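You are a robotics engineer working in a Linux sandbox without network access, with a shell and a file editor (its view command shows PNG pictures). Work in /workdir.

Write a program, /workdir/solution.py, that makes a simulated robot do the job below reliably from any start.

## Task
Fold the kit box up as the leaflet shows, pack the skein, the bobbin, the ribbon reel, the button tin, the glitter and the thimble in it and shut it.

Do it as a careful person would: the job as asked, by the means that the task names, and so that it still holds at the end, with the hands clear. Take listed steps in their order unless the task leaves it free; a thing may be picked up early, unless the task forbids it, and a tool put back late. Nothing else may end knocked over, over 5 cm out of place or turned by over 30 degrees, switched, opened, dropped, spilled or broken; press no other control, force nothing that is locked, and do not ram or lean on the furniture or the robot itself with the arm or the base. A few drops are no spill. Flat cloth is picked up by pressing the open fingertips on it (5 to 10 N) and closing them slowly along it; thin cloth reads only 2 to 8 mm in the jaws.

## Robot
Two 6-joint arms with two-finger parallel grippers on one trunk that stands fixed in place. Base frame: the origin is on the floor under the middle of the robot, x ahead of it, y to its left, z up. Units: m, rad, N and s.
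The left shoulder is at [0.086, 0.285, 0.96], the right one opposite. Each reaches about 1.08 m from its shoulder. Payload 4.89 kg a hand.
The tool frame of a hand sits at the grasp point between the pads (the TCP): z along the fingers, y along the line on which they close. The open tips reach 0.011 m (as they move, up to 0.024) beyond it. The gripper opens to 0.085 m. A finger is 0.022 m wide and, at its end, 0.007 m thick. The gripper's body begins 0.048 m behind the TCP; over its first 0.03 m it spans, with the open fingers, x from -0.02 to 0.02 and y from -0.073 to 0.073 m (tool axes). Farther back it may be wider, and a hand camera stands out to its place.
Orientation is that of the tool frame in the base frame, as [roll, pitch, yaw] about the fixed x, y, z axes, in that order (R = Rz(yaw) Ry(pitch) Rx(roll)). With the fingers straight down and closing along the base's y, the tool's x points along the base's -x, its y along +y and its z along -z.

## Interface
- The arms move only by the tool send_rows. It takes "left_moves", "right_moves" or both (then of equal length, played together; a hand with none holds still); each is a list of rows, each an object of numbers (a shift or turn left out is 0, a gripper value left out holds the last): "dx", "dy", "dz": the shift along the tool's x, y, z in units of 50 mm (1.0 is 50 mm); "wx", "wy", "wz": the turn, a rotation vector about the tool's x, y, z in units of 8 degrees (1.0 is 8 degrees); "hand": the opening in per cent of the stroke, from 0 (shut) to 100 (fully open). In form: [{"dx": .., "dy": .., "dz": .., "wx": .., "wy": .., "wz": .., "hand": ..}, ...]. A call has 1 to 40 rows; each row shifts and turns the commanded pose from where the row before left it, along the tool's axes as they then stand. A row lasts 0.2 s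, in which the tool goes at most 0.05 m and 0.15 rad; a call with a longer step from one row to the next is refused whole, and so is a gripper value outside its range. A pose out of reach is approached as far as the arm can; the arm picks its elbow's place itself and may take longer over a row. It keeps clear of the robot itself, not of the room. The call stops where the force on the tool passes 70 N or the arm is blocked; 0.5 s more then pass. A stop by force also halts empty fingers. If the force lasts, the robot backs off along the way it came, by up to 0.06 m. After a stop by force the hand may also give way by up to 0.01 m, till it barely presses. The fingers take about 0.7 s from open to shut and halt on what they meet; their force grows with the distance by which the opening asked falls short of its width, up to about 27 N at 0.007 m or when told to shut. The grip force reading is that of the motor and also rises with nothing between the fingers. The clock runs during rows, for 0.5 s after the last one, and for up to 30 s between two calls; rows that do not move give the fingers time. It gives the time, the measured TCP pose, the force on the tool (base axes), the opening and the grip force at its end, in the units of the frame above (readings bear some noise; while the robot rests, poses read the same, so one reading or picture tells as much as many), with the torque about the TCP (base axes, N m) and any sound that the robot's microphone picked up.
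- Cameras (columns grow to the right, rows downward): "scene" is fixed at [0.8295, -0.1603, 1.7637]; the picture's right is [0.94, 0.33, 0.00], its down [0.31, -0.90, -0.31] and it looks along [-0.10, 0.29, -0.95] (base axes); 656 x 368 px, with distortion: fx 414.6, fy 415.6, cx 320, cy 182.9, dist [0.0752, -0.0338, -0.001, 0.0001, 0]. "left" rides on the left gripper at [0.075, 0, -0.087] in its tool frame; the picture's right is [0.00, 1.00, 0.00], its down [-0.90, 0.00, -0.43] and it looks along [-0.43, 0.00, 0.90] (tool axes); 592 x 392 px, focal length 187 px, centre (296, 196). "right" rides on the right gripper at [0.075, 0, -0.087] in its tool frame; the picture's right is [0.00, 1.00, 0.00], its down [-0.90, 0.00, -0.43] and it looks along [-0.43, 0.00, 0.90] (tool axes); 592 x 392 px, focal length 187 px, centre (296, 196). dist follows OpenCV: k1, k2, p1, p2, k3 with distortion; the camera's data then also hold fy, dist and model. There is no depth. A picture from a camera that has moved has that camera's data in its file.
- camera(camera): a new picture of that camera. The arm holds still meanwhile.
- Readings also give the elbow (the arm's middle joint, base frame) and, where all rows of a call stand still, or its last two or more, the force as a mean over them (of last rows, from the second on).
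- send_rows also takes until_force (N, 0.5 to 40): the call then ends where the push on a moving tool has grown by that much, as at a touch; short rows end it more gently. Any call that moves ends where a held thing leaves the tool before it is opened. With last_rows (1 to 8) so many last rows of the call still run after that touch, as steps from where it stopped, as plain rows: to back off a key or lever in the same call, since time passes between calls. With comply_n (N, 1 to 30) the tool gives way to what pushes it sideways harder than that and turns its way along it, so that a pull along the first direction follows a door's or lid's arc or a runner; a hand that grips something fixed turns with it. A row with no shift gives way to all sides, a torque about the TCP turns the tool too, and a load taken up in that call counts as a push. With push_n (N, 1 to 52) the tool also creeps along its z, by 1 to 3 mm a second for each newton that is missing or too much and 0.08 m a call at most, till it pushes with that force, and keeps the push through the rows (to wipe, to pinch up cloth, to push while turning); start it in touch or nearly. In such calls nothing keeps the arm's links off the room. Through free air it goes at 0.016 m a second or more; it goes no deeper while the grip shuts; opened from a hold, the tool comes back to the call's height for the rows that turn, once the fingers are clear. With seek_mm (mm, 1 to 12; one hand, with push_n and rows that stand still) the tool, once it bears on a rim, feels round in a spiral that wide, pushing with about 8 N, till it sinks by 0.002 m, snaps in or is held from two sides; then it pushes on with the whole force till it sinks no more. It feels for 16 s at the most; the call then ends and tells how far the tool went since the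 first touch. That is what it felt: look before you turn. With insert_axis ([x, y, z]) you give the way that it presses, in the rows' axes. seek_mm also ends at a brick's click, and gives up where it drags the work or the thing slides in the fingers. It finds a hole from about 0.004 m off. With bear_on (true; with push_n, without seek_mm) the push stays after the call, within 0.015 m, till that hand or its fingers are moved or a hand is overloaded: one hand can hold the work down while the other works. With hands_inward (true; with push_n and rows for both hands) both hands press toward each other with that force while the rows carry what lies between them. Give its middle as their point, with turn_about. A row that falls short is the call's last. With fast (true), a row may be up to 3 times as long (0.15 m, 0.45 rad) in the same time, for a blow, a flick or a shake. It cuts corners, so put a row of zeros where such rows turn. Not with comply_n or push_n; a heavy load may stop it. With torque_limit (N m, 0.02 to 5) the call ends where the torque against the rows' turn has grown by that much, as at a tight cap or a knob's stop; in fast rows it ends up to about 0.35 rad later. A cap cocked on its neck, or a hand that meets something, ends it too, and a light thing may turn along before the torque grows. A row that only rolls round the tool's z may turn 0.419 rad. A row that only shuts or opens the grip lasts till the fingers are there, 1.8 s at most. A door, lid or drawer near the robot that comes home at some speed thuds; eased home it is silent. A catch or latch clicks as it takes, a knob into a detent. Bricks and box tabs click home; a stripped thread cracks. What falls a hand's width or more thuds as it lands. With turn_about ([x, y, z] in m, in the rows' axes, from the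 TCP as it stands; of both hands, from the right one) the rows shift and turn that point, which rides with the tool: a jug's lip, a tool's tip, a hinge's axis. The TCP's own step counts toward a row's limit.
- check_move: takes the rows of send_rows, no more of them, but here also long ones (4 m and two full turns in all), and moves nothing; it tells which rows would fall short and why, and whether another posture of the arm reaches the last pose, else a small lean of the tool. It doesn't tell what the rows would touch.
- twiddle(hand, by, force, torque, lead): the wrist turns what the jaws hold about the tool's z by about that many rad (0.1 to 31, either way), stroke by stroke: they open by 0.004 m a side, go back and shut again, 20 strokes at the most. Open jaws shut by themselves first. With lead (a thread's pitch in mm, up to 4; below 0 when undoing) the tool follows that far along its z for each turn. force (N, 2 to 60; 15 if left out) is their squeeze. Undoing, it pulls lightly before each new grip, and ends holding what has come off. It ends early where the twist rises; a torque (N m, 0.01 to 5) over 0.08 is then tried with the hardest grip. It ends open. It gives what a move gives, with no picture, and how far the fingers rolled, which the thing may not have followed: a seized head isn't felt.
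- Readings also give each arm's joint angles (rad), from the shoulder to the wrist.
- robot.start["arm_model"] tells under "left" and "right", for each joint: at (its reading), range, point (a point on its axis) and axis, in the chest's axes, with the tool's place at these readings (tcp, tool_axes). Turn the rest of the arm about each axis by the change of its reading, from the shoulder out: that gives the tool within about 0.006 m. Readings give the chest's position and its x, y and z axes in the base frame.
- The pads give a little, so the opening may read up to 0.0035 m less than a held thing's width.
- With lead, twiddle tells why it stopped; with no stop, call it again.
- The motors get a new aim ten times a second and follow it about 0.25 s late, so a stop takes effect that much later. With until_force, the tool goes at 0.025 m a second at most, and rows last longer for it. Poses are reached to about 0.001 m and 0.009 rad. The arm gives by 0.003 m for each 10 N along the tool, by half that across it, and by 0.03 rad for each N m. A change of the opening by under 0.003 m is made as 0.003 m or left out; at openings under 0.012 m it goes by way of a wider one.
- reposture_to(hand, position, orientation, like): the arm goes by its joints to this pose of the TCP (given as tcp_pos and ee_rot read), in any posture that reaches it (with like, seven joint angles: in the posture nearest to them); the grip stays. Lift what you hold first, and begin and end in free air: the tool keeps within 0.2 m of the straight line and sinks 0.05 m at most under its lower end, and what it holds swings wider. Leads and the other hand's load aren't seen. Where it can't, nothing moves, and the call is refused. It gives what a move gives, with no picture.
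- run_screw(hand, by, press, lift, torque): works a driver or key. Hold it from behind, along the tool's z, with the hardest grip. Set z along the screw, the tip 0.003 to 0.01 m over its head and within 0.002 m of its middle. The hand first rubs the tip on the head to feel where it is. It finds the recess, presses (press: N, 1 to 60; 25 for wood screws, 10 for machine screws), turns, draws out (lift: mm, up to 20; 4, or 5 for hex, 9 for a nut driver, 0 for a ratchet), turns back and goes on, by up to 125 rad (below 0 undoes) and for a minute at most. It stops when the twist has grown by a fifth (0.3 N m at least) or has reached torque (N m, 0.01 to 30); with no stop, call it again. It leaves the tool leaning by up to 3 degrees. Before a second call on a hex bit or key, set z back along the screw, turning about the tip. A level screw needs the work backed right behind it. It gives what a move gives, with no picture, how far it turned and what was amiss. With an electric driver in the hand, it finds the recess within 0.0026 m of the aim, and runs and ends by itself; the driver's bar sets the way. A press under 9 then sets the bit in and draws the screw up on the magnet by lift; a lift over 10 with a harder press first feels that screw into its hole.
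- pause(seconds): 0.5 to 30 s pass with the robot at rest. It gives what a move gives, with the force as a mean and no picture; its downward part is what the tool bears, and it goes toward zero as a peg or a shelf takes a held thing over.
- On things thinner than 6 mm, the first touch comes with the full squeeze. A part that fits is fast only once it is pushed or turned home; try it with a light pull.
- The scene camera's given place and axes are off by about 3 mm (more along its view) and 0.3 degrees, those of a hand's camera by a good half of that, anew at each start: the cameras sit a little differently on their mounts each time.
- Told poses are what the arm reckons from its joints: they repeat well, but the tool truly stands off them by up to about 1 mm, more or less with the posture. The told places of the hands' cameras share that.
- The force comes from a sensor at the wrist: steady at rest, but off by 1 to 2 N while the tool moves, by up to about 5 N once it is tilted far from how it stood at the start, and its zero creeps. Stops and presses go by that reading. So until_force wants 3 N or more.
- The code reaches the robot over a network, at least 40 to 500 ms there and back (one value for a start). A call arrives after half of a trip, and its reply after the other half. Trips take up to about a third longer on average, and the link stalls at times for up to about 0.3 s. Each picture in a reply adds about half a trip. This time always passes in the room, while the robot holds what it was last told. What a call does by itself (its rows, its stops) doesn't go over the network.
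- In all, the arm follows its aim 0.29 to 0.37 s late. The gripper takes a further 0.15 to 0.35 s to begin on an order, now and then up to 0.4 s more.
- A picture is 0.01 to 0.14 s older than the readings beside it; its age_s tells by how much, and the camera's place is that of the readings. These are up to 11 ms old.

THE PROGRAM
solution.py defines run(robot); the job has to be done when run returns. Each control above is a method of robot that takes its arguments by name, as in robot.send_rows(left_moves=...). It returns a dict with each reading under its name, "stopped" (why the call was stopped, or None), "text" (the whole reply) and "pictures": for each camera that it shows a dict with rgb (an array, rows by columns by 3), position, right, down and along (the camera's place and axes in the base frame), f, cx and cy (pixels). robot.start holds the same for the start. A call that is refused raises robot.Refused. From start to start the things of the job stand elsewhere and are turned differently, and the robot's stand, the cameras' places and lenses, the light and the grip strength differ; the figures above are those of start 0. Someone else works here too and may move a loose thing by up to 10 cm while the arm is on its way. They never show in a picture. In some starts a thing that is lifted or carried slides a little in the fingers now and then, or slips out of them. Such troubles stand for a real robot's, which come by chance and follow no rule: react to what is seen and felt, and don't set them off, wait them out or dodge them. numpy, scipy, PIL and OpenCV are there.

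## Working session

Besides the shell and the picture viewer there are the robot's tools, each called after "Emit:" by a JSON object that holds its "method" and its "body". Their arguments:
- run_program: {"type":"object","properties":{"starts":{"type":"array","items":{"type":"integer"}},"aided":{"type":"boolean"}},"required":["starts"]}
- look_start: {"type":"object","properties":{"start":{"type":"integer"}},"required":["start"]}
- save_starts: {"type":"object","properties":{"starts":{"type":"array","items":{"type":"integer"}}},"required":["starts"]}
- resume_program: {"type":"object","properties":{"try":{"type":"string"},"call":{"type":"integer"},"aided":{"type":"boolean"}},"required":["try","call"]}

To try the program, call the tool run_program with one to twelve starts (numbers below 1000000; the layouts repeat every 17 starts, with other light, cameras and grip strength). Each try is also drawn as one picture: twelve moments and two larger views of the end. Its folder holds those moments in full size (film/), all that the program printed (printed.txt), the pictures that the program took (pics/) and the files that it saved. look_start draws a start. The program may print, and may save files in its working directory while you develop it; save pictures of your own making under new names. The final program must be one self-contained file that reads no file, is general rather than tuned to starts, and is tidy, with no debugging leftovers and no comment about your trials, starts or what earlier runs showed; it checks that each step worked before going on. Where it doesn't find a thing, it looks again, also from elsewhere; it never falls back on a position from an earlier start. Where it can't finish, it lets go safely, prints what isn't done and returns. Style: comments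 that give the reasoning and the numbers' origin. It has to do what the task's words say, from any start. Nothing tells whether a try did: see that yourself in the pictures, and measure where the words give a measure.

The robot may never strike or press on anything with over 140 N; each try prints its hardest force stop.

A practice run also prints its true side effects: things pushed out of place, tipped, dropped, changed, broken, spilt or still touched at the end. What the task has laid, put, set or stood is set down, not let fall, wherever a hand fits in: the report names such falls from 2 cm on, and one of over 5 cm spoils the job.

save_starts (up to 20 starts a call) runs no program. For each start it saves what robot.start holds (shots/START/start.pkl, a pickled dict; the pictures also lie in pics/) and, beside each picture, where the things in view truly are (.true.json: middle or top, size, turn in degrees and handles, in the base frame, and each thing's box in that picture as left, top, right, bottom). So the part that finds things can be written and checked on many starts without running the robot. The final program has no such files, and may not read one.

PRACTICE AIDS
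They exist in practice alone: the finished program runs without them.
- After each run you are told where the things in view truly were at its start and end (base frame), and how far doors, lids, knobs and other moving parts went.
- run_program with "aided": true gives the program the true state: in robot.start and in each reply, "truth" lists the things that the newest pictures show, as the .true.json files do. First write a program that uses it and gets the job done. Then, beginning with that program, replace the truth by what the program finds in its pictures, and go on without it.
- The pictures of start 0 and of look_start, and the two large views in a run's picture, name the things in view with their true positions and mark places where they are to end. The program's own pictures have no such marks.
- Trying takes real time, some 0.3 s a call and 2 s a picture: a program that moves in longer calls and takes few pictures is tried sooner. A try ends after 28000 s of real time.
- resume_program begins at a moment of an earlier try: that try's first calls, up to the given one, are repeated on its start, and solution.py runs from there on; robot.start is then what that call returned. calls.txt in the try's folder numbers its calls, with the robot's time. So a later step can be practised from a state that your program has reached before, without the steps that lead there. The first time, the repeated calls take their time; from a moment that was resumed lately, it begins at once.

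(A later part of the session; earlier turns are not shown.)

```bash
cd /workdir && ls && wc -l src/*.py && cat src/j_fold.py
```

```text
build.py
core.py
d_full.py
d_log.py
d_run.py
d_state.py
d_survey.py
d_x.py
dev.py
e.py
ed.py
emb.py
fake.py
kin.py
lay.py
lg.sh
lib0.py
mk.py
mont.py
p.sh
pics
recs.py
rooms.pkl
runs
seg.sh
shots
solution.py
src
start0
t_data.py
t_dbg.py
t_ear.py
t_find.py
t_front.py
t_gone.py
t_items0.py
t_lay.py
t_leaf.py
t_lid.py
t_m.py
t_m2.py
t_m3.py
t_m4.py
t_m5.py
t_pack.py
t_pack2.py
t_paint.py
t_place.py
t_plan.py
t_prof.py
t_pry.py
t_reel.py
t_room.py
t_scan.py
t_sph.py
t_th.py
t_w.py
t_x.py
tmp
tools.py
   145 src/a_head.py
   105 src/b_box.py
   116 src/c_arm.py
   399 src/d_hands.py
   355 src/e_see.py
    79 src/f_room.py
   183 src/g_things.py
   178 src/h_plan.py
   152 src/i_look.py
   286 src/j_fold.py
   181 src/k_steps.py
   217 src/l_pack.py
    73 src/l_shut.py
   211 src/m_job.py
  2680 total
# ---------------------------------------------------------------------------------------------
# Folding
# ---------------------------------------------------------------------------------------------

U, V = vec(1, 0, 0), vec(0, 1, 0)
HANDED = {-1: RIGHT, 1: LEFT}


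def support(axes, direction):
    """How far the shut tips' end stands out from its middle along a direction."""
    return PAD_X * abs(axes[:, 0] @ direction) + PAD_Y * abs(axes[:, 1] @ direction)


def pins(job, spots):
    """Stands that pin the card at one of these (cost, u, v).  The shut fingers lean along their
    width, the way in which they are stiff, to make room for the other hand."""
    stands = []
    for (cost, u, v), toward, lean in itertools.product(spots, range(0, 360, 30), (12, 22, 30)):
        for camera in (toward, toward + 180):
            axes = tool(camera, toward, lean)
            pose = job.box.pose(vec(u, v, CARD + support(axes, UP)), axes)
            stands.append(Stand(cost + abs(lean - 22) / 30, pose, 30))
    return lambda side: stands


def pusher(job, out, camera, lean):
    """The poses that put the lower edge of the fingers' flat face at a point, where that face
    looks against `out` and leans sideways only."""
    axes = tool(azimuth(out) + camera, azimuth(out) + 90, lean)
    spot = TIP - PAD_X * cos(camera) * U
    return lambda point: job.box.pose(point + PAD_Y * abs(axes[2, 1]) * UP, axes, spot)


def pry(job, side, at, crease, out, radius, angle):
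    """Lift a flat panel by its free edge: the pads skim the table up to it, press against it
    and take it up with them by friction.  It springs back to about half of `angle`."""
    hands, outward = job.hands, job.box.frame[:3, :3] @ out

    def beside(far, z):
        return at((crease + (radius + far) * out) * (1, 1, 0) + z * UP)

    hands.travel({side: (beside(7, 80), 0)})
    hands.go(side, beside(7, 6), touch='card')
    hands.go(side, beside(7, -3.5), step=1.2, touch='card')     # slowly, as the table is hard
    push, low = hands.force(side)[2], hands.measured(side)[2, 3]
    if push > 2.5:
        # The pads would stick on the table, so they go 0.4 over it; from 2 up they slip off the
        # card.  The push tells roughly how far to ease off, and the reading then what is left.
        skim = push / hands.STIFFNESS - 3.1
        hands.go(side, beside(7, skim), beside(3.5, skim), step=3, touch='card')
        skim -= max(hands.measured(side)[2, 3] - low - 0.4, 0)
    else:
        # The blank overhangs the table here, so they can go 2 under the card ...
        sag = hands.pose[side][2, 3] - low
        skim = sag - 2
        hands.go(side, beside(7, skim), beside(0.5, skim), step=3, touch='card')
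        if hands.force(side) @ outward > 7:
            # ... unless the table's edge lies just outside the card's, and is in their way.
            hands.go(side, beside(7, skim), beside(7, sag + 1), step=3, touch='card')
            skim = sag + 1
    bite = beside(-7.5, skim)       # aimed 7.5 into the edge, for 17 N
    hands.go(side, beside(1, skim), bite, step=4, touch='card')
    # Harder after a slip, but not so hard that the blank slides out from under the pin.
    hands.press(side, -outward, min(17 + 4 * job.failures, 25), 5 + 2 * job.failures)
    more = hands.pose[side][:3, 3] - bite[:3, 3]
    hands.go(side, *[shifted(at(swung(crease, out, radius - 7.5, a, -2.5)), more)
                     for a in span(0, angle, 5.5)[1:]], touch='card')
    hands.go(side, at(swung(crease, out, radius + 8, angle + 1, -2)),
             at(swung(crease, out, radius + 10, angle / 2 - 5)), step=20, touch='card')


# Card springs back to 0.58 of the angle that it was held at for some seconds.  For each kind of
# panel: its depth, the angle to hold it at, and the seconds.  Sides and wings then stand square;
# the flap stays at 70, as it must be pushed in from outside when the lid comes down.
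BENDS = {'side': (SIDE, 168, 5), 'wing': (FLAP, 160, 4), 'flap': (FLAP, 130, 4)}


def further(job):
    """How much further to bend a panel that has sprung back too far; more would lay it flat."""
    return min(5 * job.failures, 10)


def bend(job, side, name, along, camera, lean):
    """Bend a side, a wing or the flap up, pushing `along` from the middle of its crease."""
    hands, now = job.hands, job.box.angle[name]
    _, crease, out, _ = PANELS[name]
    crease = crease + along * np.cross(UP, out)
    radius, angle, seconds = BENDS[name.split()[-1]]
    at, grasp = pusher(job, out, camera, lean), radius - 8.5
    how = dict(step=20, touch='card', shapes=[job.box.bent({name: 0})])

    def pushing(a):
        # Up to square the flat face pushes the edge, and from there on the tips push the back.
        point = swung(crease, out, radius, a, -1.5) - np.interp(a, (50, 90), (14, 8.5)) * UP
        point = point if a < 90 else swung(crease, out, grasp, a, -1.5)
        return at(vec(*point[:2], max(point[2], 4)))

    first = max(20, now - 25)
    behind = swung(crease, out, radius + 10, first) * (1, 1, 0)
    if now < 20:
        pry(job, side, at, crease, out, radius, 55)
    else:
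        hands.travel({side: (at(behind + 85 * UP), 0)})
        angle += further(job)
    hands.go(side, at(behind + 4.5 * UP), *map(pushing, span(first, angle, 7)), **how)
    hands.wait(seconds)
    clear = swung(crease, out, grasp, 95, -20)
    hands.go(side, *map(pushing, span(angle, 105, 15)), at(clear), at(clear + 55 * UP), **how)


def bend_ear(job, side, name, camera):
    """Sweep an ear round into the box, from outside, where bending the side has left it."""
    _, crease, out, _ = PANELS[name]
    inward = -np.sign(crease[1]) * V
    crease = vec(crease[0], np.sign(crease[1]) * HALF_V, 9)

    def at(angle, gap=0, rise=0):
        # Leaning a little keeps the wider part of the fingers off the ear's top.
        back = out * sin(angle) - inward * cos(angle)
        axes = tool(camera, azimuth(back), np.interp(angle, (0, 100), (4, 11)))
        point = swung(crease, out, 40, angle, -CARD / 2 - gap - support(axes, back), inward)
        return job.box.pose(point + rise * UP, axes)

    hands, how = job.hands, dict(touch='card', shapes=[job.box.bent({name: 180})])
    first, last = min(job.box.angle[name] - 8, 30), 162 + further(job)
    hands.travel({side: (at(first, 8, 75), 0)})
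    hands.go(side, at(first, 8), *map(at, span(first, last, 15)), **how)
    hands.wait(3)
    hands.go(side, *map(at, span(last, 72, 20)), at(72, 0, 75), step=25, **how)


def raise_front(job, side, hand):
    """Raise the front wall, iron its top over, and hold the inner wall about level."""
    hands, at, v = job.hands, pusher(job, U, 180, 0), -hand * 8 * V
    floor, top = vec(HALF_U, 0, CARD / 2) + v, vec(HALF_U, 0, 53) + v
    how = dict(touch='card', shapes=())
    if job.box.corners()['inner wall'][:, 2].max() < job.room.top + 11:
        pry(job, side, at, vec(140, 0, CARD / 2) + v, U, 52, 62)
    else:
        hands.travel({side: (at(vec(202, 0, 90) + v), 0)})
    track = [vec(202, 0, 4) + v]
    for angle in span(8, 104, 6):
        point = swung(floor, U, 99 if angle > 20 else 102, angle, -1.5)
        track.append(point - min(14, point[2] - 4) * UP)
    # The top is only 6.5 wide, so that push may have bent the crease beyond it alone.  The wall is
    # let back and pushed up again at 8 from that crease, where the top has twice its leverage.
    track += [vec(u, 0, z) + v for u, z in ((105, 92), (152, 80), (150, 54))]
    hands.go(side, *map(at, track), step=20, **how)
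    hands.go(side, *[at(swung(floor, U, 65, angle)) for angle in span(56, 92, 9)], step=10, **how)
    hands.go(side, *[job.box.pose(swung(top, UP, 14.5, angle, 0, -U), tool(180, 180, angle / 5),
                                  TIP + PAD_X * U) for angle in span(30, 110, 10)], **how)
    # The crease needs force and time to yield at that short lever.
    hands.press(side, -UP, 24, 7)
    hands.wait(3)
    hands.expect_height(side, 50, 60)       # 55 on a top that lies flat, 62 on one that stands
    hands.go(side, rolling(job, 58, v[1], 56), step=10, **how)


def rolling(job, u, v, z):
    """The pose of the hand that rolls the inner wall down, with its tips' front edge at a point.
    It leans back just enough to keep off the other hand's camera."""
    return job.box.pose(vec(u, v, z), tool(180, 180, 33), TIP - PAD_X * U)


HOLD = (88, 34)     # u and z to aim the holding hand at: 20 into the wall's top, for 28 N
ON_TOP = (45, 58)   # the height that its tips then stay at: 50, or 34 if they miss the top


def holding(job, hand, u, z, v=11, camera=50):
    """The pose of the hand that holds the front wall's top, from the right (`hand` -1) or the
    left (1).  Its tips' lower edge slopes down outward, so it presses down and in at once; with
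    `camera` 0 that edge is level."""
    axes = tool(180 + hand * camera, hand * 90, 30)
    return job.box.pose(vec(u, hand * v, z), axes, TIP + hand * 7 * V)


def roll(job, side, hand):
    """Bring the other hand onto the front wall's top, and roll the inner wall down."""
    other, how = OTHER[side], dict(touch='card', shapes=(), close=True)
    job.hands.travel({side: (rolling(job, 58, -hand * 8, 56), 0),
                      other: (holding(job, hand, 92, 95, 90), 0)}, touch='card', shapes=())
    job.hands.go(other, holding(job, hand, 97, 70), **how)
    job.hands.go(other, holding(job, hand, 93, 51), holding(job, hand, *HOLD), step=6, **how)
    roll_down(job, side, hand)


def catch_front(job, side, hand):
    """Push a front wall that has sprung back upright again, and slip onto its top."""
    def behind(angle, gap=0, rise=0):
        u, _, z = swung(vec(HALF_U, 0, CARD / 2), U, WALL, angle)
        return holding(job, hand, u + 7 + gap, z - 14 + rise)

    now, how = job.box.angle['front wall'], dict(touch='card', shapes=())
    job.hands.travel({side: (behind(now, 16, 85), 0)})
    job.hands.go(side, behind(now, 16), *map(behind, span(now, 92, 8)), step=15, **how)
    job.hands.go(side, holding(job, hand, 92, 53), holding(job, hand, 88, 53),
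                 holding(job, hand, *HOLD), step=5, **how)


def roll_again(job, side, hand):
    """Bring the other hand onto the inner wall, and roll that down."""
    other = OTHER[side]
    job.hands.expect_height(side, *ON_TOP)
    job.hands.travel({side: (holding(job, hand, *HOLD), 0),
                      other: (rolling(job, 15, -hand * 25, 115), 0)}, touch='card', shapes=())
    job.hands.go(other, rolling(job, 50, -hand * 8, 72), touch='card', shapes=(), close=True)
    roll_down(job, other, hand)


def roll_down(job, side, hand):
    """Roll the inner wall down till its two tabs click into their slots.  They scrape over the
    floor on the way, which takes 20 N, and the other hand holds against that."""
    hands, other, how = job.hands, OTHER[side], dict(touch='card', shapes=(), close=True)
    hold, clicks = functools.partial(holding, job, hand), job.hands.clicks

    def down(angle, v):
        crease = vec(80.5, -hand * v, 54)
        return rolling(job, *swung(crease, -U, 13 + 0.45 * angle, angle, 0.5, -UP))

    def squeeze(*ways):
        hands.move({side: [rolling(job, u, hand * 4, z) for u, z, _ in ways],
                    other: [hold(u, HOLD[1]) for _, _, u in ways]}, step=3, **how)

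    hands.expect_height(other, *ON_TOP)
    # The holding hand brings the wall upright meanwhile, or the inner wall would land on the ears.
    if hands.move({side: [down(angle, 8 - angle / 6.5) for angle in (15, 25, 35, 45, 55, 65)],
                   other: [hold(u, HOLD[1]) for u in (84, 82, 82, 82, 83, 84)]},
                  step=10, until_force=35, **how):
        raise Trouble('the inner wall is caught on the ears')
    squeeze((70, 15, 84), (75, 17, 84), (79, 19, 83), (83, 21, 82), (86, 22, 81))
    for _ in range(2 if hands.live else 1):
        # Push on, and upward so that friction eases the tabs; then draw and press the wall down.
        for more in range(3, 19, 3):
            if hands.clicks >= clicks + 2 or norm(hands.force(side)) > 36:
                break
            squeeze((86 + more, 22 + more / 4, 81 - 0.6 * more))
        squeeze((87, 13, 83))
        hands.go(other, hold(83, HOLD[1], camera=0), **how)
        if hands.clicks >= clicks + 2:
            break
    # The inner hand leaves first, as a wall that has not locked would spring up against it.
    hands.move({side: [rolling(job, u, hand * 4, z) for u, z in ((60, 18), (25, 26), (10, 85))],
                other: [hold(86, HOLD[1], camera=0)] * 3}, step=15, **how)
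    hands.go(other, hold(86, 75, camera=0), hold(92, 110, 90, 0), **how)


def raise_back(job, side, hand, camera, slant):
    """Raise the back wall, and the lid with it, by a wing.  The hand turns with the wing, from
    leaning back by `slant`.  The wall sinks to about 30 again, but its crease is made."""
    hands, crease = job.hands, vec(-HALF_U, hand * 87, CARD / 2)

    def at(angle, off=0):
        axes = tool(camera, 0, angle - slant)
        return job.box.pose(swung(crease, -U, 138, angle, 16) - off * axes[:, 2], axes)

    without_wing = [job.box.bent({f'{HANDED[hand]} wing': 0})]
    hands.travel({side: (at(0, 90), 34)})
    hands.go(side, at(0), touch='card', shapes=without_wing)
    hands.grip(side, 0, shapes=without_wing)
    hands.expect_hold(side, 1, 8)
    hands.go(side, *map(at, span(0, 88, 6)), step=25, touch='card', shapes=())
    hands.wait(3)
    hands.go(side, *map(at, span(80, 45, 8)), step=25, touch='card', shapes=())
    hands.grip(side, 42, shapes=())
    hands.go(side, at(45, 85), touch='card', shapes=())


def drag(job, side, goal, hand, along, camera, lean):
    """Take the box by a side that stands, and slide it over the table to the frame `goal`."""
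    hands, name = job.hands, f'{HANDED[hand]} side'
    axes = turn(U, hand * (job.box.angle[name] - 90)) @ tool(camera, 0, lean)
    grip = frame(swung(vec(along, hand * HALF_V, CARD / 2), hand * V, 24, job.box.angle[name])
                 - axes @ TIP, axes)
    start, how = job.box.frame, dict(touch='card', shapes=[job.box.bent({name: 0})])
    hands.travel({side: (shifted(start @ grip, 75 * UP), 34)})
    hands.go(side, start @ grip, **how)
    hands.grip(side, 0, shapes=how['shapes'])
    hands.expect_hold(side, 1, 8)
    far, angle = apart(start, goal)
    hands.go(side, *between(start, goal, math.ceil(max(far / 15, angle / 3, 1))) @ grip,
             touch='card', shapes=())
    job.place_box(job.box.moved(goal))
    hands.grip(side, 34, shapes=())
    hands.nudge(side, 75 * UP, touch='card', shapes=[job.box.bent({name: 0})])
```

```bash
cd /workdir && cat src/a_head.py src/b_box.py src/d_hands.py
```

```text
"""Fold a flat card kit box, pack six craft things in it and shut it.

The job, in the leaflet's order: sides, ears, front wall rolled over into its slots, lid wings
and tuck flap, back wall, the six things, lid.  One hand pins the card while the other bends it.

Every step is written once, as a script of tool poses.  The script is first rehearsed on a model
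of the arms and the room, for each way of sharing it between the hands; the best way is played,
and a picture then tells whether the step took.

Lengths are in mm, angles in degrees and forces in N.  Poses are 4 x 4 matrices in the robot's
base frame.  The box has its own frame: the origin is on the table under the middle of its floor,
u runs to the front wall, v to the left of u and z up.
"""
import collections
import copy
import functools
import itertools
import math
import re

import cv2
import numpy as np
from numpy.lib.stride_tricks import sliding_window_view
from scipy.spatial.transform import Rotation

LEFT, RIGHT = 'left', 'right'
OTHER = {LEFT: RIGHT, RIGHT: LEFT}


class Trouble(Exception):
    """A step did not go as it should; the text says how."""


class NoWay(Trouble):
    """The arms cannot make a move, or not without hitting something."""


# ---------------------------------------------------------------------------------------------
# Geometry
# ---------------------------------------------------------------------------------------------

def vec(*values):
    return np.array(values, float)


UP = vec(0, 0, 1)


def sin(degrees):
    return math.sin(math.radians(degrees))


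def cos(degrees):
    return math.cos(math.radians(degrees))


def wrap(degrees):
    return (degrees + 180) % 360 - 180


def heading(degrees):
    return vec(cos(degrees), sin(degrees), 0)


def azimuth(direction):
    return math.degrees(math.atan2(direction[1], direction[0]))


def norm(vectors):
    return np.linalg.norm(vectors, axis=-1)


def dot(a, b):
    return (a * b).sum(-1)


def turn(axis, degrees):
    """Rotation about a unit axis (Rodrigues' formula)."""
    x, y, z = axis
    k = np.array([[0, -z, y], [z, 0, -x], [-y, x, 0]])
    return np.eye(3) + sin(degrees) * k + (1 - cos(degrees)) * k @ k


def frame(origin, axes=np.eye(3)):
    pose = np.eye(4)
    pose[:3, :3], pose[:3, 3] = axes, origin
    return pose


def level(origin, yaw):
    return frame(origin, turn(UP, yaw))


def invert(pose):
    return frame(-pose[:3, 3] @ pose[:3, :3], pose[:3, :3].T)


def carry(pose, points):
    """Points given in a pose's own frame, as seen from outside it."""
    return np.asarray(points, float) @ pose[:3, :3].T + pose[:3, 3]


def shifted(pose, shift):
    return frame(pose[:3, 3] + shift, pose[:3, :3])


def apart(a, b):
    """Distance and angle between two poses."""
    cosine = (np.trace(a[:3, :3].T @ b[:3, :3]) - 1) / 2
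    return norm(a[:3, 3] - b[:3, 3]), math.degrees(math.acos(np.clip(cosine, -1, 1)))


def between(a, b, count):
    """`count` poses in even steps from a (left out) to b."""
    share = np.arange(1, count + 1)[:, None] / count
    twist = Rotation.from_matrix(a[:3, :3].T @ b[:3, :3]).as_rotvec()
    poses = np.tile(np.eye(4), (count, 1, 1))
    poses[:, :3, :3] = a[:3, :3] @ Rotation.from_rotvec(share * twist).as_matrix()
    poses[:, :3, 3] = a[:3, 3] + share * (b[:3, 3] - a[:3, 3])
    return poses


def span(first, last, step):
    """Even steps of at most `step` from first to last, both included."""
    return np.linspace(first, last, max(1, math.ceil(abs(last - first) / step)) + 1)


def tool(camera, lean_to=0, lean=0):
    """Tool axes: fingers down, the camera toward one azimuth, the wrist leaning toward another."""
    x = heading(camera)
    return turn(heading(lean_to + 90), lean) @ np.column_stack([x, np.cross(-UP, x), -UP])


class Solid:
    """A block with half sizes `half`, grown sideways by `radius` (so also a standing cylinder)."""

    def __init__(self, pose, half, radius=0):
        self.inverse, self.half, self.radius = invert(pose), vec(*half), radius

    def distance(self, points):
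        out = np.maximum(np.abs(carry(self.inverse, points)) - self.half, 0)
        side = np.maximum(np.hypot(out[..., 0], out[..., 1]) - self.radius, 0)
        return np.hypot(side, out[..., 2])


# ---------------------------------------------------------------------------------------------
# The box
# ---------------------------------------------------------------------------------------------

# The blank's sizes, measured on pictures of it lying flat.
CARD = 3.0                  # thickness; the creases hinge at half of it
HALF_U, HALF_V = 86.5, 91.5  # the floor, from its middle to the creases
WALL = 51.5                 # front and back wall, crease to crease
SIDE = 50.7                 # side wall, crease to free edge
INNER = 47.5                # inner front wall, crease to free edge
LID = 163.0                 # lid, crease to crease
FLAP = 42.5                 # tuck flap and lid wings, crease to free edge


def both_halves(half):
    return half + [(u, -v) for u, v in reversed(half)]


def blank_panels():
    """For each panel: its parent, a point of its crease, the way away from it, its outline."""
    panels = {'floor': (None, (0, 0), (0, 0), both_halves([(-86.5, 91.5), (86.5, 91.5)]))}
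    for s, hand in ((-1, RIGHT), (1, LEFT)):
        side = [(-83, 91.5), (83, 91.5), (83, 142.2), (-83, 142.2)]
        panels[f'{hand} side'] = ('floor', (0, s * 91.5), (0, s), [(u, s * v) for u, v in side])
        ear = [(83, 94), (142, 94), (142, 130), (123, 140), (83, 140)]
        for e, end in ((1, 'front'), (-1, 'back')):
            panels[f'{hand} {end} ear'] = (f'{hand} side', (e * 83, s * 117), (e, 0),
                                           [(e * u, s * v) for u, v in ear])
    inner = [(144.5, 88), (192, 85), (192, 66), (195, 66), (195, 34), (192, 34)]
    panels.update({
        'front wall': ('floor', (86.5, 0), (1, 0), both_halves([(86.5, 91), (138, 91)])),
        'wall top': ('front wall', (138, 0), (1, 0), both_halves([(138, 88), (144.5, 88)])),
        'inner wall': ('wall top', (144.5, 0), (1, 0), both_halves(inner)),
        'back wall': ('floor', (-86.5, 0), (-1, 0), both_halves([(-138, 91), (-86.5, 91)])),
        'lid': ('back wall', (-138, 0), (-1, 0), both_halves([(-301, 87), (-138, 87)])),
        'flap': ('lid', (-301, 0), (-1, 0), both_halves([(-343.5, 70), (-301, 82)])),
    })
    wing = [(-293, 87), (-145, 87), (-150, 101), (-160, 114), (-174, 124), (-190, 129.5),
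            (-277, 129.5)]
    for s, hand in ((-1, RIGHT), (1, LEFT)):
        panels[f'{hand} wing'] = ('lid', (-235, s * 87), (0, s), [(u, s * v) for u, v in wing])
    return {name: (parent, vec(*crease, CARD / 2), vec(*out, 0), np.array(outline, float))
            for name, (parent, crease, out, outline) in panels.items()}


PANELS = blank_panels()
# What stands square and fast once the inner wall's tabs are in their slots.
LOCKED = ('right side', 'left side', 'right front ear', 'left front ear', 'front wall', 'wall top',
          'inner wall')


class Box:
    """Where the box is and how far each crease is bent (0 flat, 90 square)."""

    def __init__(self, origin, yaw):
        self.origin, self.yaw = vec(*origin), yaw
        self.angle = dict.fromkeys(PANELS, 0.0)

    def bent(self, angles):
        box = Box(self.origin, self.yaw)
        box.angle = {**self.angle, **angles}
        return box

    def moved(self, pose):
        return Box(pose[:3, 3], azimuth(pose[:3, 0])).bent(self.angle)

    @property
    def frame(self):
        return level(self.origin, self.yaw)

    def panel_frames(self):
        """For each panel, the pose that takes its place in the flat blank to where it is now."""
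        frames = {}
        for name, (parent, crease, out, _) in PANELS.items():
            axes = turn((out[1], -out[0], 0), self.angle[name])
            fold = frame(crease - axes @ crease, axes)
            frames[name] = frames[parent] @ fold if parent else self.frame
        return frames

    def corners(self):
        return {name: carry(pose, np.insert(PANELS[name][3], 2, CARD / 2, axis=1))
                for name, pose in self.panel_frames().items()}

    def solids(self):
        """The panels that stand up from the table, as obstacles."""
        solids = []
        for name, pose in self.panel_frames().items():
            if pose[2, 2] < cos(4) or pose[2, 3] > self.origin[2] + CARD:
                low, high = PANELS[name][3].min(0), PANELS[name][3].max(0)
                middle = frame(vec(*(low + high) / 2, CARD / 2))
                solids.append(Solid(pose @ middle, (*(high - low) / 2, CARD / 2)))
        return solids

    def pose(self, point, axes, spot=None):
        """The tool pose that puts a spot of the hand (the shut tips) at a point of this frame."""
        return self.frame @ frame(point - axes @ (TIP if spot is None else spot), axes)


def swung(crease, out, radius, angle, above=0, up=UP):
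    """The point of a panel bent by `angle` that lies `radius` from its crease and `above` its
    middle plane (positive on the inner face)."""
    along, normal = out * cos(angle) + up * sin(angle), up * cos(angle) - out * sin(angle)
    return crease + radius * along + above * normal


# ---------------------------------------------------------------------------------------------
# The room and the moves in it
# ---------------------------------------------------------------------------------------------

TABLE_SIZE = vec(900, 700)
LEAFLET_SIZE, LEAFLET_LEAN = vec(420, 297), 28      # an A3 board, leaning back on a strut
PLATE = Solid(frame(vec(0, 0, 750)), (150, 520, 50))  # what the arms stand on


class Room:
    """What is known to stand where."""

    def __init__(self):
        self.top = 740.0        # a usual table height; pictures and then a touch correct it
        self.table = None       # frame at its near right corner, x along its right edge
        self.leaflet = None     # frame at the middle of its foot, x along the foot
        self.box = None
        self.things = {}

    def board(self):
        """The leaflet's face: x along its foot and y up its slope."""
        return self.leaflet @ frame(vec(0, 0, 0), turn((1, 0, 0), 90 - LEAFLET_LEAN))

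    def fixed_solids(self):
        solids = [PLATE]
        if self.table is not None:
            # The table stands in a corner, with walls behind its far and its left edge.
            length, width = TABLE_SIZE
            solids += [Solid(self.table @ frame(vec(length + 520, 0, 0)), (500, 2000, 2000)),
                       Solid(self.table @ frame(vec(0, width + 520, 0)), (2000, 500, 2000))]
        if self.leaflet is None:
            # Till the leaflet is found, it might stand anywhere.
            return solids + [Solid(frame(vec(1200, 0, self.top)), (950, 2000, 270))]
        # Grown by 6, as its place is known less well than that of the box.
        width, height = LEAFLET_SIZE / 2
        return solids + [
            Solid(self.board() @ frame(vec(0, height, -3)), (width + 6, height + 6, 8)),
            Solid(self.leaflet @ frame(vec(0, 160, 125)), (width + 6, 45, 130))]

    def gap(self, spheres, touch=None, shapes=None):
        """The least gap between an arm and the room, for each pose.

        `touch` names what the hand is at work on.  It is bound to be near that, so such gaps count
        fourfold, and the pads may meet the table (and the card, if that is what they work on).
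        `shapes` are the states of the box to keep clear of, if not the present one.
        """
        def gaps(solids, part=slice(None)):
            distances = [solid.distance(spheres[:, part]) - RADII[part] for solid in solids]
            return np.min(distances, axis=(0, 2)) if distances else np.inf

        boxes = [self.box] if shapes is None else shapes
        panels = [solid for box in boxes if box for solid in box.solids()]
        table = (spheres[..., 2] - self.top - RADII)[:, PADS if touch else 0:].min(1)
        near = np.minimum(table, gaps(panels, slice(PADS if touch == 'card' else 0, None)))
        things = gaps([thing.solid() for thing in self.things.values()], slice(HAND))
        return np.minimum(np.minimum(near * (4 if touch else 1), gaps(self.fixed_solids())),
                          things * (4 if touch == 'things' else 1))

    def clearance(self, points):
        """The least distance from each row of points to what stands on the table."""
        solids = self.fixed_solids() + self.box.solids() + [t.solid() for t in self.things.values()]
        return np.min([solid.distance(points).min(-1) for solid in solids], axis=0)


def gap_between(one, other, hands=True):
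    """The least gap between two arms; without `hands`, hand against hand is left out.  The links'
    housings are cylinders, whose rims stand some 15 out of the spheres."""
    gaps = sphere_gaps(one, RADII, other, RADII) - 15
    gaps[..., :HAND, :HAND] += 15 if hands else np.inf
    return gaps.min((-1, -2))


def own_gap(spheres):
    """The least gap between a hand and its own arm, from the shoulder to the forearm."""
    arm = slice(HAND, -6)
    return sphere_gaps(spheres[:, :HAND], RADII[:HAND], spheres[:, arm], RADII[arm]).min((1, 2))


class Hands:
    """Both hands in a rehearsal: moves are only checked, and the least gap is kept.

    A track is a list of poses, or of (pose, opening) where the jaws are to move as well.
    """

    live = False
    clicks = 0          # how many have been heard
    ROW_TURN = 8        # just under the 0.15 rad that a row may turn
    CHECK_STEP = 15     # poses are checked this far apart; less than a finger is wide
    STIFFNESS = 2.8     # N for each mm that the tool is held back from its aim

    def __init__(self, room, pose, opening):
        self.room, self.pose, self.opening = room, dict(pose), dict(opening)
        self.least, self.spare, self.swept, self.first = np.inf, np.inf, [], {}

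    def spheres(self, side):
        return Posture(side, self.pose[side]).spheres(self.opening[side])

    def steps(self, tracks, step):
        """Cut tracks into steps of equal number: {side: (poses, openings)}."""
        out = {side: ([self.pose[side]], [self.opening[side]]) for side in tracks}
        for ways in zip(*tracks.values()):
            ways = [way if isinstance(way, tuple) else (way, out[side][1][-1])
                    for side, way in zip(tracks, ways)]
            sizes = [apart(out[side][0][-1], pose) for side, (pose, _) in zip(tracks, ways)]
            count = max(math.ceil(max(far / step, angle / self.ROW_TURN, 1) - 1e-6)
                        for far, angle in sizes)
            for side, (pose, opening) in zip(tracks, ways):
                out[side][0].extend(between(out[side][0][-1], pose, count))
                out[side][1].extend([opening] * count)
        return {side: (np.array(poses), np.array(openings, float))
                for side, (poses, openings) in out.items()}

    def move(self, tracks, step=30, touch=None, shapes=None, close=False, until_force=None):
        """Move along tracks by `step` a row.  `touch` and `shapes` are as in Room.gap; `close`
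        marks work where the hands are nearer to each other than their spheres can tell.  Returns
        whether the move was ended by meeting `until_force`."""
        bodies = {}
        for side, (poses, openings) in self.steps(tracks, self.CHECK_STEP).items():
            posture = Posture(side, poses)
            self.spare = min(self.spare, posture.spare.min())
            if self.spare < 1 or not posture.smooth():
                raise NoWay(f'out of the {side} arm\'s reach')
            bodies[side] = spheres = posture.spheres(openings)
            self.least = min(self.least, self.room.gap(spheres, touch, shapes).min(),
                             own_gap(spheres).min())
            self.pose[side], self.opening[side] = poses[-1], openings[-1]
            self.swept.append(spheres)
        if len(self.pose) == 2:
            left, right = (bodies[s] if s in bodies else self.spheres(s) for s in (LEFT, RIGHT))
            self.least = min(self.least, gap_between(left, right, not close).min())
        if self.least < 0:
            raise NoWay('something is in the way')
        return False

    def go(self, side, *track, **how):
        return self.move({side: track}, **how)

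    def nudge(self, side, shift, **how):
        return self.go(side, shifted(self.pose[side], shift), **how)

    def grip(self, side, opening, touch='card', **how):
        self.go(side, (self.pose[side], opening), touch=touch, **how)

    def travel(self, goals, **how):
        """Bring hands through free air to {side: (pose, opening)}."""
        for side, (pose, opening) in goals.items():
            self.pose[side], self.opening[side] = pose, opening
            self.first.setdefault(side, (pose, opening))
        self.move({side: [goal] for side, goal in goals.items()}, **how)

    def measured(self, side):
        """Where the tool is; in a rehearsal, where it was sent."""
        return self.pose[side]

    def width(self, side):
        """What the jaws read; in a rehearsal, what was asked."""
        return self.opening[side]

    def force(self, side):
        """The force on a hand; none in a rehearsal."""
        return np.zeros(3)

    def wait(self, seconds):
        """Stand still; nothing to rehearse."""

    def press(self, side, direction, force, within):
        """Go on or back along `direction` till the push is `force`; nothing to rehearse."""

    def holds(self, side, force=4):
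        """Whether the jaws press on something with this force; in a rehearsal they do."""
        return True

    def expect_hold(self, side, least, most):
        """Check that the jaws hold something of a width in this range; nothing to rehearse."""

    def expect_height(self, side, least, most):
        """The same for the height over the table at which something holds the tips up."""

    def route(self, side, goal, opening):
        """Poses that lead through free air to `goal`, or None.

        Place, lean and the last joint's angle are blended, so the hand turns the way round that
        does not meet that joint's stop.  Tried in turn: straight there; up, over and down; and
        the same by way of a chance point.
        """
        ends = Posture(side, [self.pose[side], goal])
        first, last = ends.poses[:, :3, 3]
        widest, other = max(opening, self.opening[side]), self.spheres(OTHER[side])
        twist = math.degrees(abs(ends.joints[1, 5] - ends.joints[0, 5]))
        twist += math.degrees(math.acos(min(1, ends.poses[0, :3, 2] @ goal[:3, 2])))

        def gaps(posture):
            spheres = posture.spheres(widest)
            return np.min([self.room.gap(spheres), gap_between(spheres, other), own_gap(spheres)],
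                          axis=0)

        def through(knots):
            # The hand turns on the middle legs only, and the way is cut finely enough to check.
            run = np.cumsum([0, *norm(np.diff(knots[1:-1], axis=0)) + 1e-3])
            turned = np.concatenate([[0], run / run[-1], [1]])
            cost = np.maximum(norm(np.diff(knots, axis=0)) / 20, np.diff(turned) * twist / 5)
            cost = np.cumsum([0, *cost + 1e-3])
            at = span(0, cost[-1], 1)
            share = np.interp(at, cost, turned)[:, None]
            z = (1 - share) * ends.poses[0, :3, 2] + share * goal[:3, 2]
            z /= norm(z)[:, None]
            y = np.cross(z, (1, 0, 0))
            y /= norm(y)[:, None]
            poses = np.tile(np.eye(4), (len(at), 1, 1))
            poses[:, :3, :3] = np.stack([np.cross(y, z), y, z], axis=-1)
            poses[:, :3, 3] = np.column_stack([np.interp(at, cost, k) for k in knots.T])
            return Posture(side, poses).rolled_to(np.interp(share[:, 0], (0, 1), ends.joints[:, 5]))

        chance, at_ends, best = np.random.default_rng(0), gaps(ends), (-6, None)
        for attempt in range(250 if at_ends[1] > -3 else 0):
            rise = (0, 0, 60, 130, 220)[attempt] if attempt < 5 else chance.uniform(0, 300)
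            height = max(first[2], last[2]) + rise
            knots = [first, vec(*first[:2], height), vec(*last[:2], height), last]
            if attempt == 0:
                knots = [first, first, last, last]
            elif attempt >= 5:
                knots[1][2], knots[2][2] = chance.uniform((first[2], last[2]), height + 1)
                knots.insert(2, (knots[1] + knots[2]) / 2 + chance.normal(0, (170, 170, 50)))
            posture = Posture(side, through(np.array(knots)))
            if posture.spare.min() < min(1, ends.spare.min()) - 0.2:
                continue
            # 25 free on the way; near an end that has less, the gap only has to grow.
            places = posture.poses[:, :3, 3]
            need = np.minimum(at_ends[0] + norm(places - first) / 6,
                              at_ends[1] + norm(places - last) / 6).clip(max=25)
            short = (gaps(posture) - need).min()
            if short > best[0]:
                best = short, posture.poses
            if short > -2 or attempt > 60 and best[1] is not None:
                break
        return best[1]


class RealHands(Hands):
    """Both hands of the robot."""

    live = True

    def __init__(self, robot, room):
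        self.robot, self.reply = robot, robot.start
        super().__init__(room, {side: self.measured(side) for side in OTHER},
                         {side: self.width(side) for side in OTHER})
        self.zero = {side: vec(*self.reply[f'{side}_ft_force']) for side in OTHER}

    def measured(self, side):
        axes = Rotation.from_euler('xyz', self.reply[f'{side}_ee_rot']).as_matrix()
        return frame(1000 * vec(*self.reply[f'{side}_tcp_pos']), axes)

    def width(self, side):
        return min(1000 * self.reply[f'{side}_width'], STROKE)

    def force(self, side):
        return vec(*self.reply[f'{side}_ft_force']) - self.zero[side]

    def call(self, control, **arguments):
        try:
            reply = getattr(self.robot, control)(**arguments)
        except self.robot.Refused as refusal:
            raise Trouble(f'the robot refused a call: {refusal}') from None
        self.clicks += sum(line.count('click') for line in reply['text'].splitlines()
                           if line.startswith('heard'))
        if control != 'camera':     # that one brings no readings
            self.reply = reply
        return reply

    def wait(self, seconds):
        self.call('pause', seconds=seconds)

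    def move(self, tracks, step=30, touch=None, shapes=None, close=False, until_force=None):
        steps, rows = self.steps(tracks, step), {}
        for side, (poses, openings) in steps.items():
            posture = Posture(side, poses)
            if posture.spare[1:].min() < min(0.2, posture.spare[0]) or not posture.smooth():
                raise NoWay(f'out of the {side} arm\'s reach')
            rows[side] = []
            for i in range(1, len(poses)):
                change = invert(poses[i - 1]) @ poses[i]
                twist = Rotation.from_matrix(change[:3, :3]).as_rotvec(degrees=True)
                row = dict(zip(('dx', 'dy', 'dz', 'wx', 'wy', 'wz'),
                               [*(change[:3, 3] / 50).tolist(), *(twist / 8).tolist()]))
                if openings[i] != openings[i - 1]:
                    row['hand'] = float(np.clip(100 * openings[i] / STROKE, 0, 100))
                rows[side].append(row)
        count, options = len(poses) - 1, {'until_force': until_force} if until_force else {}
        holding = [side for side in OTHER if self.holds(side) and not close]
        for first in range(0, count, 40):
            last = min(first + 40, count)
            self.call('send_rows', **{f'{side}_moves': rows[side][first:last] for side in rows},
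                      **options)
            for side, (poses, openings) in steps.items():
                self.pose[side], self.opening[side] = poses[last], openings[last]
            stopped = self.reply['stopped']
            if not stopped:
                continue
            if until_force and 'as was asked' in stopped:
                # The robot then aims at the point of the way that the tool got to.
                for side, (poses, _) in steps.items():
                    fine = np.concatenate([between(*ends, 60) for ends in zip(poses, poses[1:])])
                    here = self.measured(side)
                    self.pose[side] = min(fine, key=lambda pose: sum(apart(pose, here)))
                return True
            # After any other stop, it aims at where the hands are.
            for side in OTHER:
                self.pose[side] = self.measured(side)
                if side not in holding:
                    self.opening[side] = self.width(side)
            carrying = any(np.ptp(steps[side][1]) == 0 for side in holding if side in steps)
            if 'left the tool' not in stopped or carrying:
                raise Trouble(stopped.split(';')[0])
            # It also says so when open jaws cease to touch the card with both fingers, or when a
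            # soft thing gives way to jaws that close.  Nothing is lost then, and the move goes on.
            row = first + int(re.search(r'row (\d+)', stopped)[1])
            return self.move({side: list(zip(*steps[side]))[row:] for side in steps}, step,
                             close=close, until_force=until_force)
        return False

    def press(self, side, direction, force, within):
        for _ in range(6):
            missing = force + self.force(side) @ direction
            if abs(missing) < 0.15 * force or within <= 0:
                break
            further = np.clip(missing / self.STIFFNESS, -6, min(within, 6))
            self.nudge(side, further * direction, step=4)
            within -= further
        if -self.force(side) @ direction < 0.4 * force:
            raise Trouble(f'the {side} hand met nothing where it was to push')

    def holds(self, side, force=4):
        # Empty jaws read up to 2 N while they stand open, but the full force when they are shut.
        return self.width(side) > 1.5 and self.reply[f'{side}_grip_force'] > force

    def expect_hold(self, side, least, most):
        if not self.holds(side):
            raise Trouble(f'the {side} jaws hold nothing')
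        if not least <= self.width(side) <= most:
            raise Trouble(f'the {side} jaws read {self.width(side):.0f} mm, not {least} to {most}')

    def expect_height(self, side, least, most):
        height = carry(self.measured(side), TIP)[2] - self.room.top
        if not least <= height <= most:
            raise Trouble(f'the {side} hand rests {height:.0f} mm high, not {least} to {most}')

    def travel(self, goals, **how):
        goals = {side: (pose, opening) for side, (pose, opening) in goals.items()
                 if max(apart(self.pose[side], pose)) > 0.1 or opening != self.opening[side]}
        # One hand after the other; if each is in the other's way, both first go home.
        for order in itertools.permutations(goals):
            trial, routes = Hands(self.room, self.pose, self.opening), {}
            for side in order:
                routes[side] = trial.route(side, *goals[side])
                if routes[side] is None:
                    break
                trial.pose[side], trial.opening[side] = goals[side]
            else:
                for side in order:
                    self.follow(side, routes[side], goals[side][1])
                return
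        homes = {side: (self.home(side), self.opening[side]) for side in goals}
        if all(apart(self.pose[side], homes[side][0])[0] < 5 for side in goals):
            raise NoWay('no free way for the arms')
        self.travel(homes)
        self.travel(goals)

    def home(self, side):
        """High in front of the arm's own shoulder, above all that stands on the table."""
        y = SHOULDER[1] if side == RIGHT else -SHOULDER[1]
        return frame(vec(420, y, self.room.top + 360), tool(180))

    def follow(self, side, poses, opening):
        """Play a finely cut route in rows of nearly full length, and check where it ended."""
        cost = np.cumsum([0] + [max(far / 44, angle / (self.ROW_TURN - 0.7)) + 1e-6 for far, angle
                                in map(apart, poses[:-1], poses[1:])])
        track = []
        for at in span(0, cost[-1], 1)[1:-1]:
            i = np.searchsorted(cost, at) - 1
            fine = between(poses[i], poses[i + 1], 20)
            track.append(fine[min(19, int(20 * (at - cost[i]) / (cost[i + 1] - cost[i])))])
        # The last row stands still, so that the arm has settled for a picture.
        self.go(side, *[(pose, opening) for pose in track + [poses[-1]] * 2], step=49)
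        for patience in (True, False):
            far, angle = apart(self.measured(side), self.pose[side])
            if far < 2.5 and angle < 1.2:       # twice what the arm is said to be good to
                break
            if patience:
                self.wait(0.7)
            else:
                # Rows are steps from the robot's own aim, and a stop has moved that.
                self.pose[side] = self.measured(side)
                if far > 15 or angle > 6:
                    raise Trouble(f'the {side} arm did not get where it was sent')
                self.go(side, poses[-1], poses[-1])
        self.zero[side] = vec(*self.reply[f'{side}_ft_force'])
```

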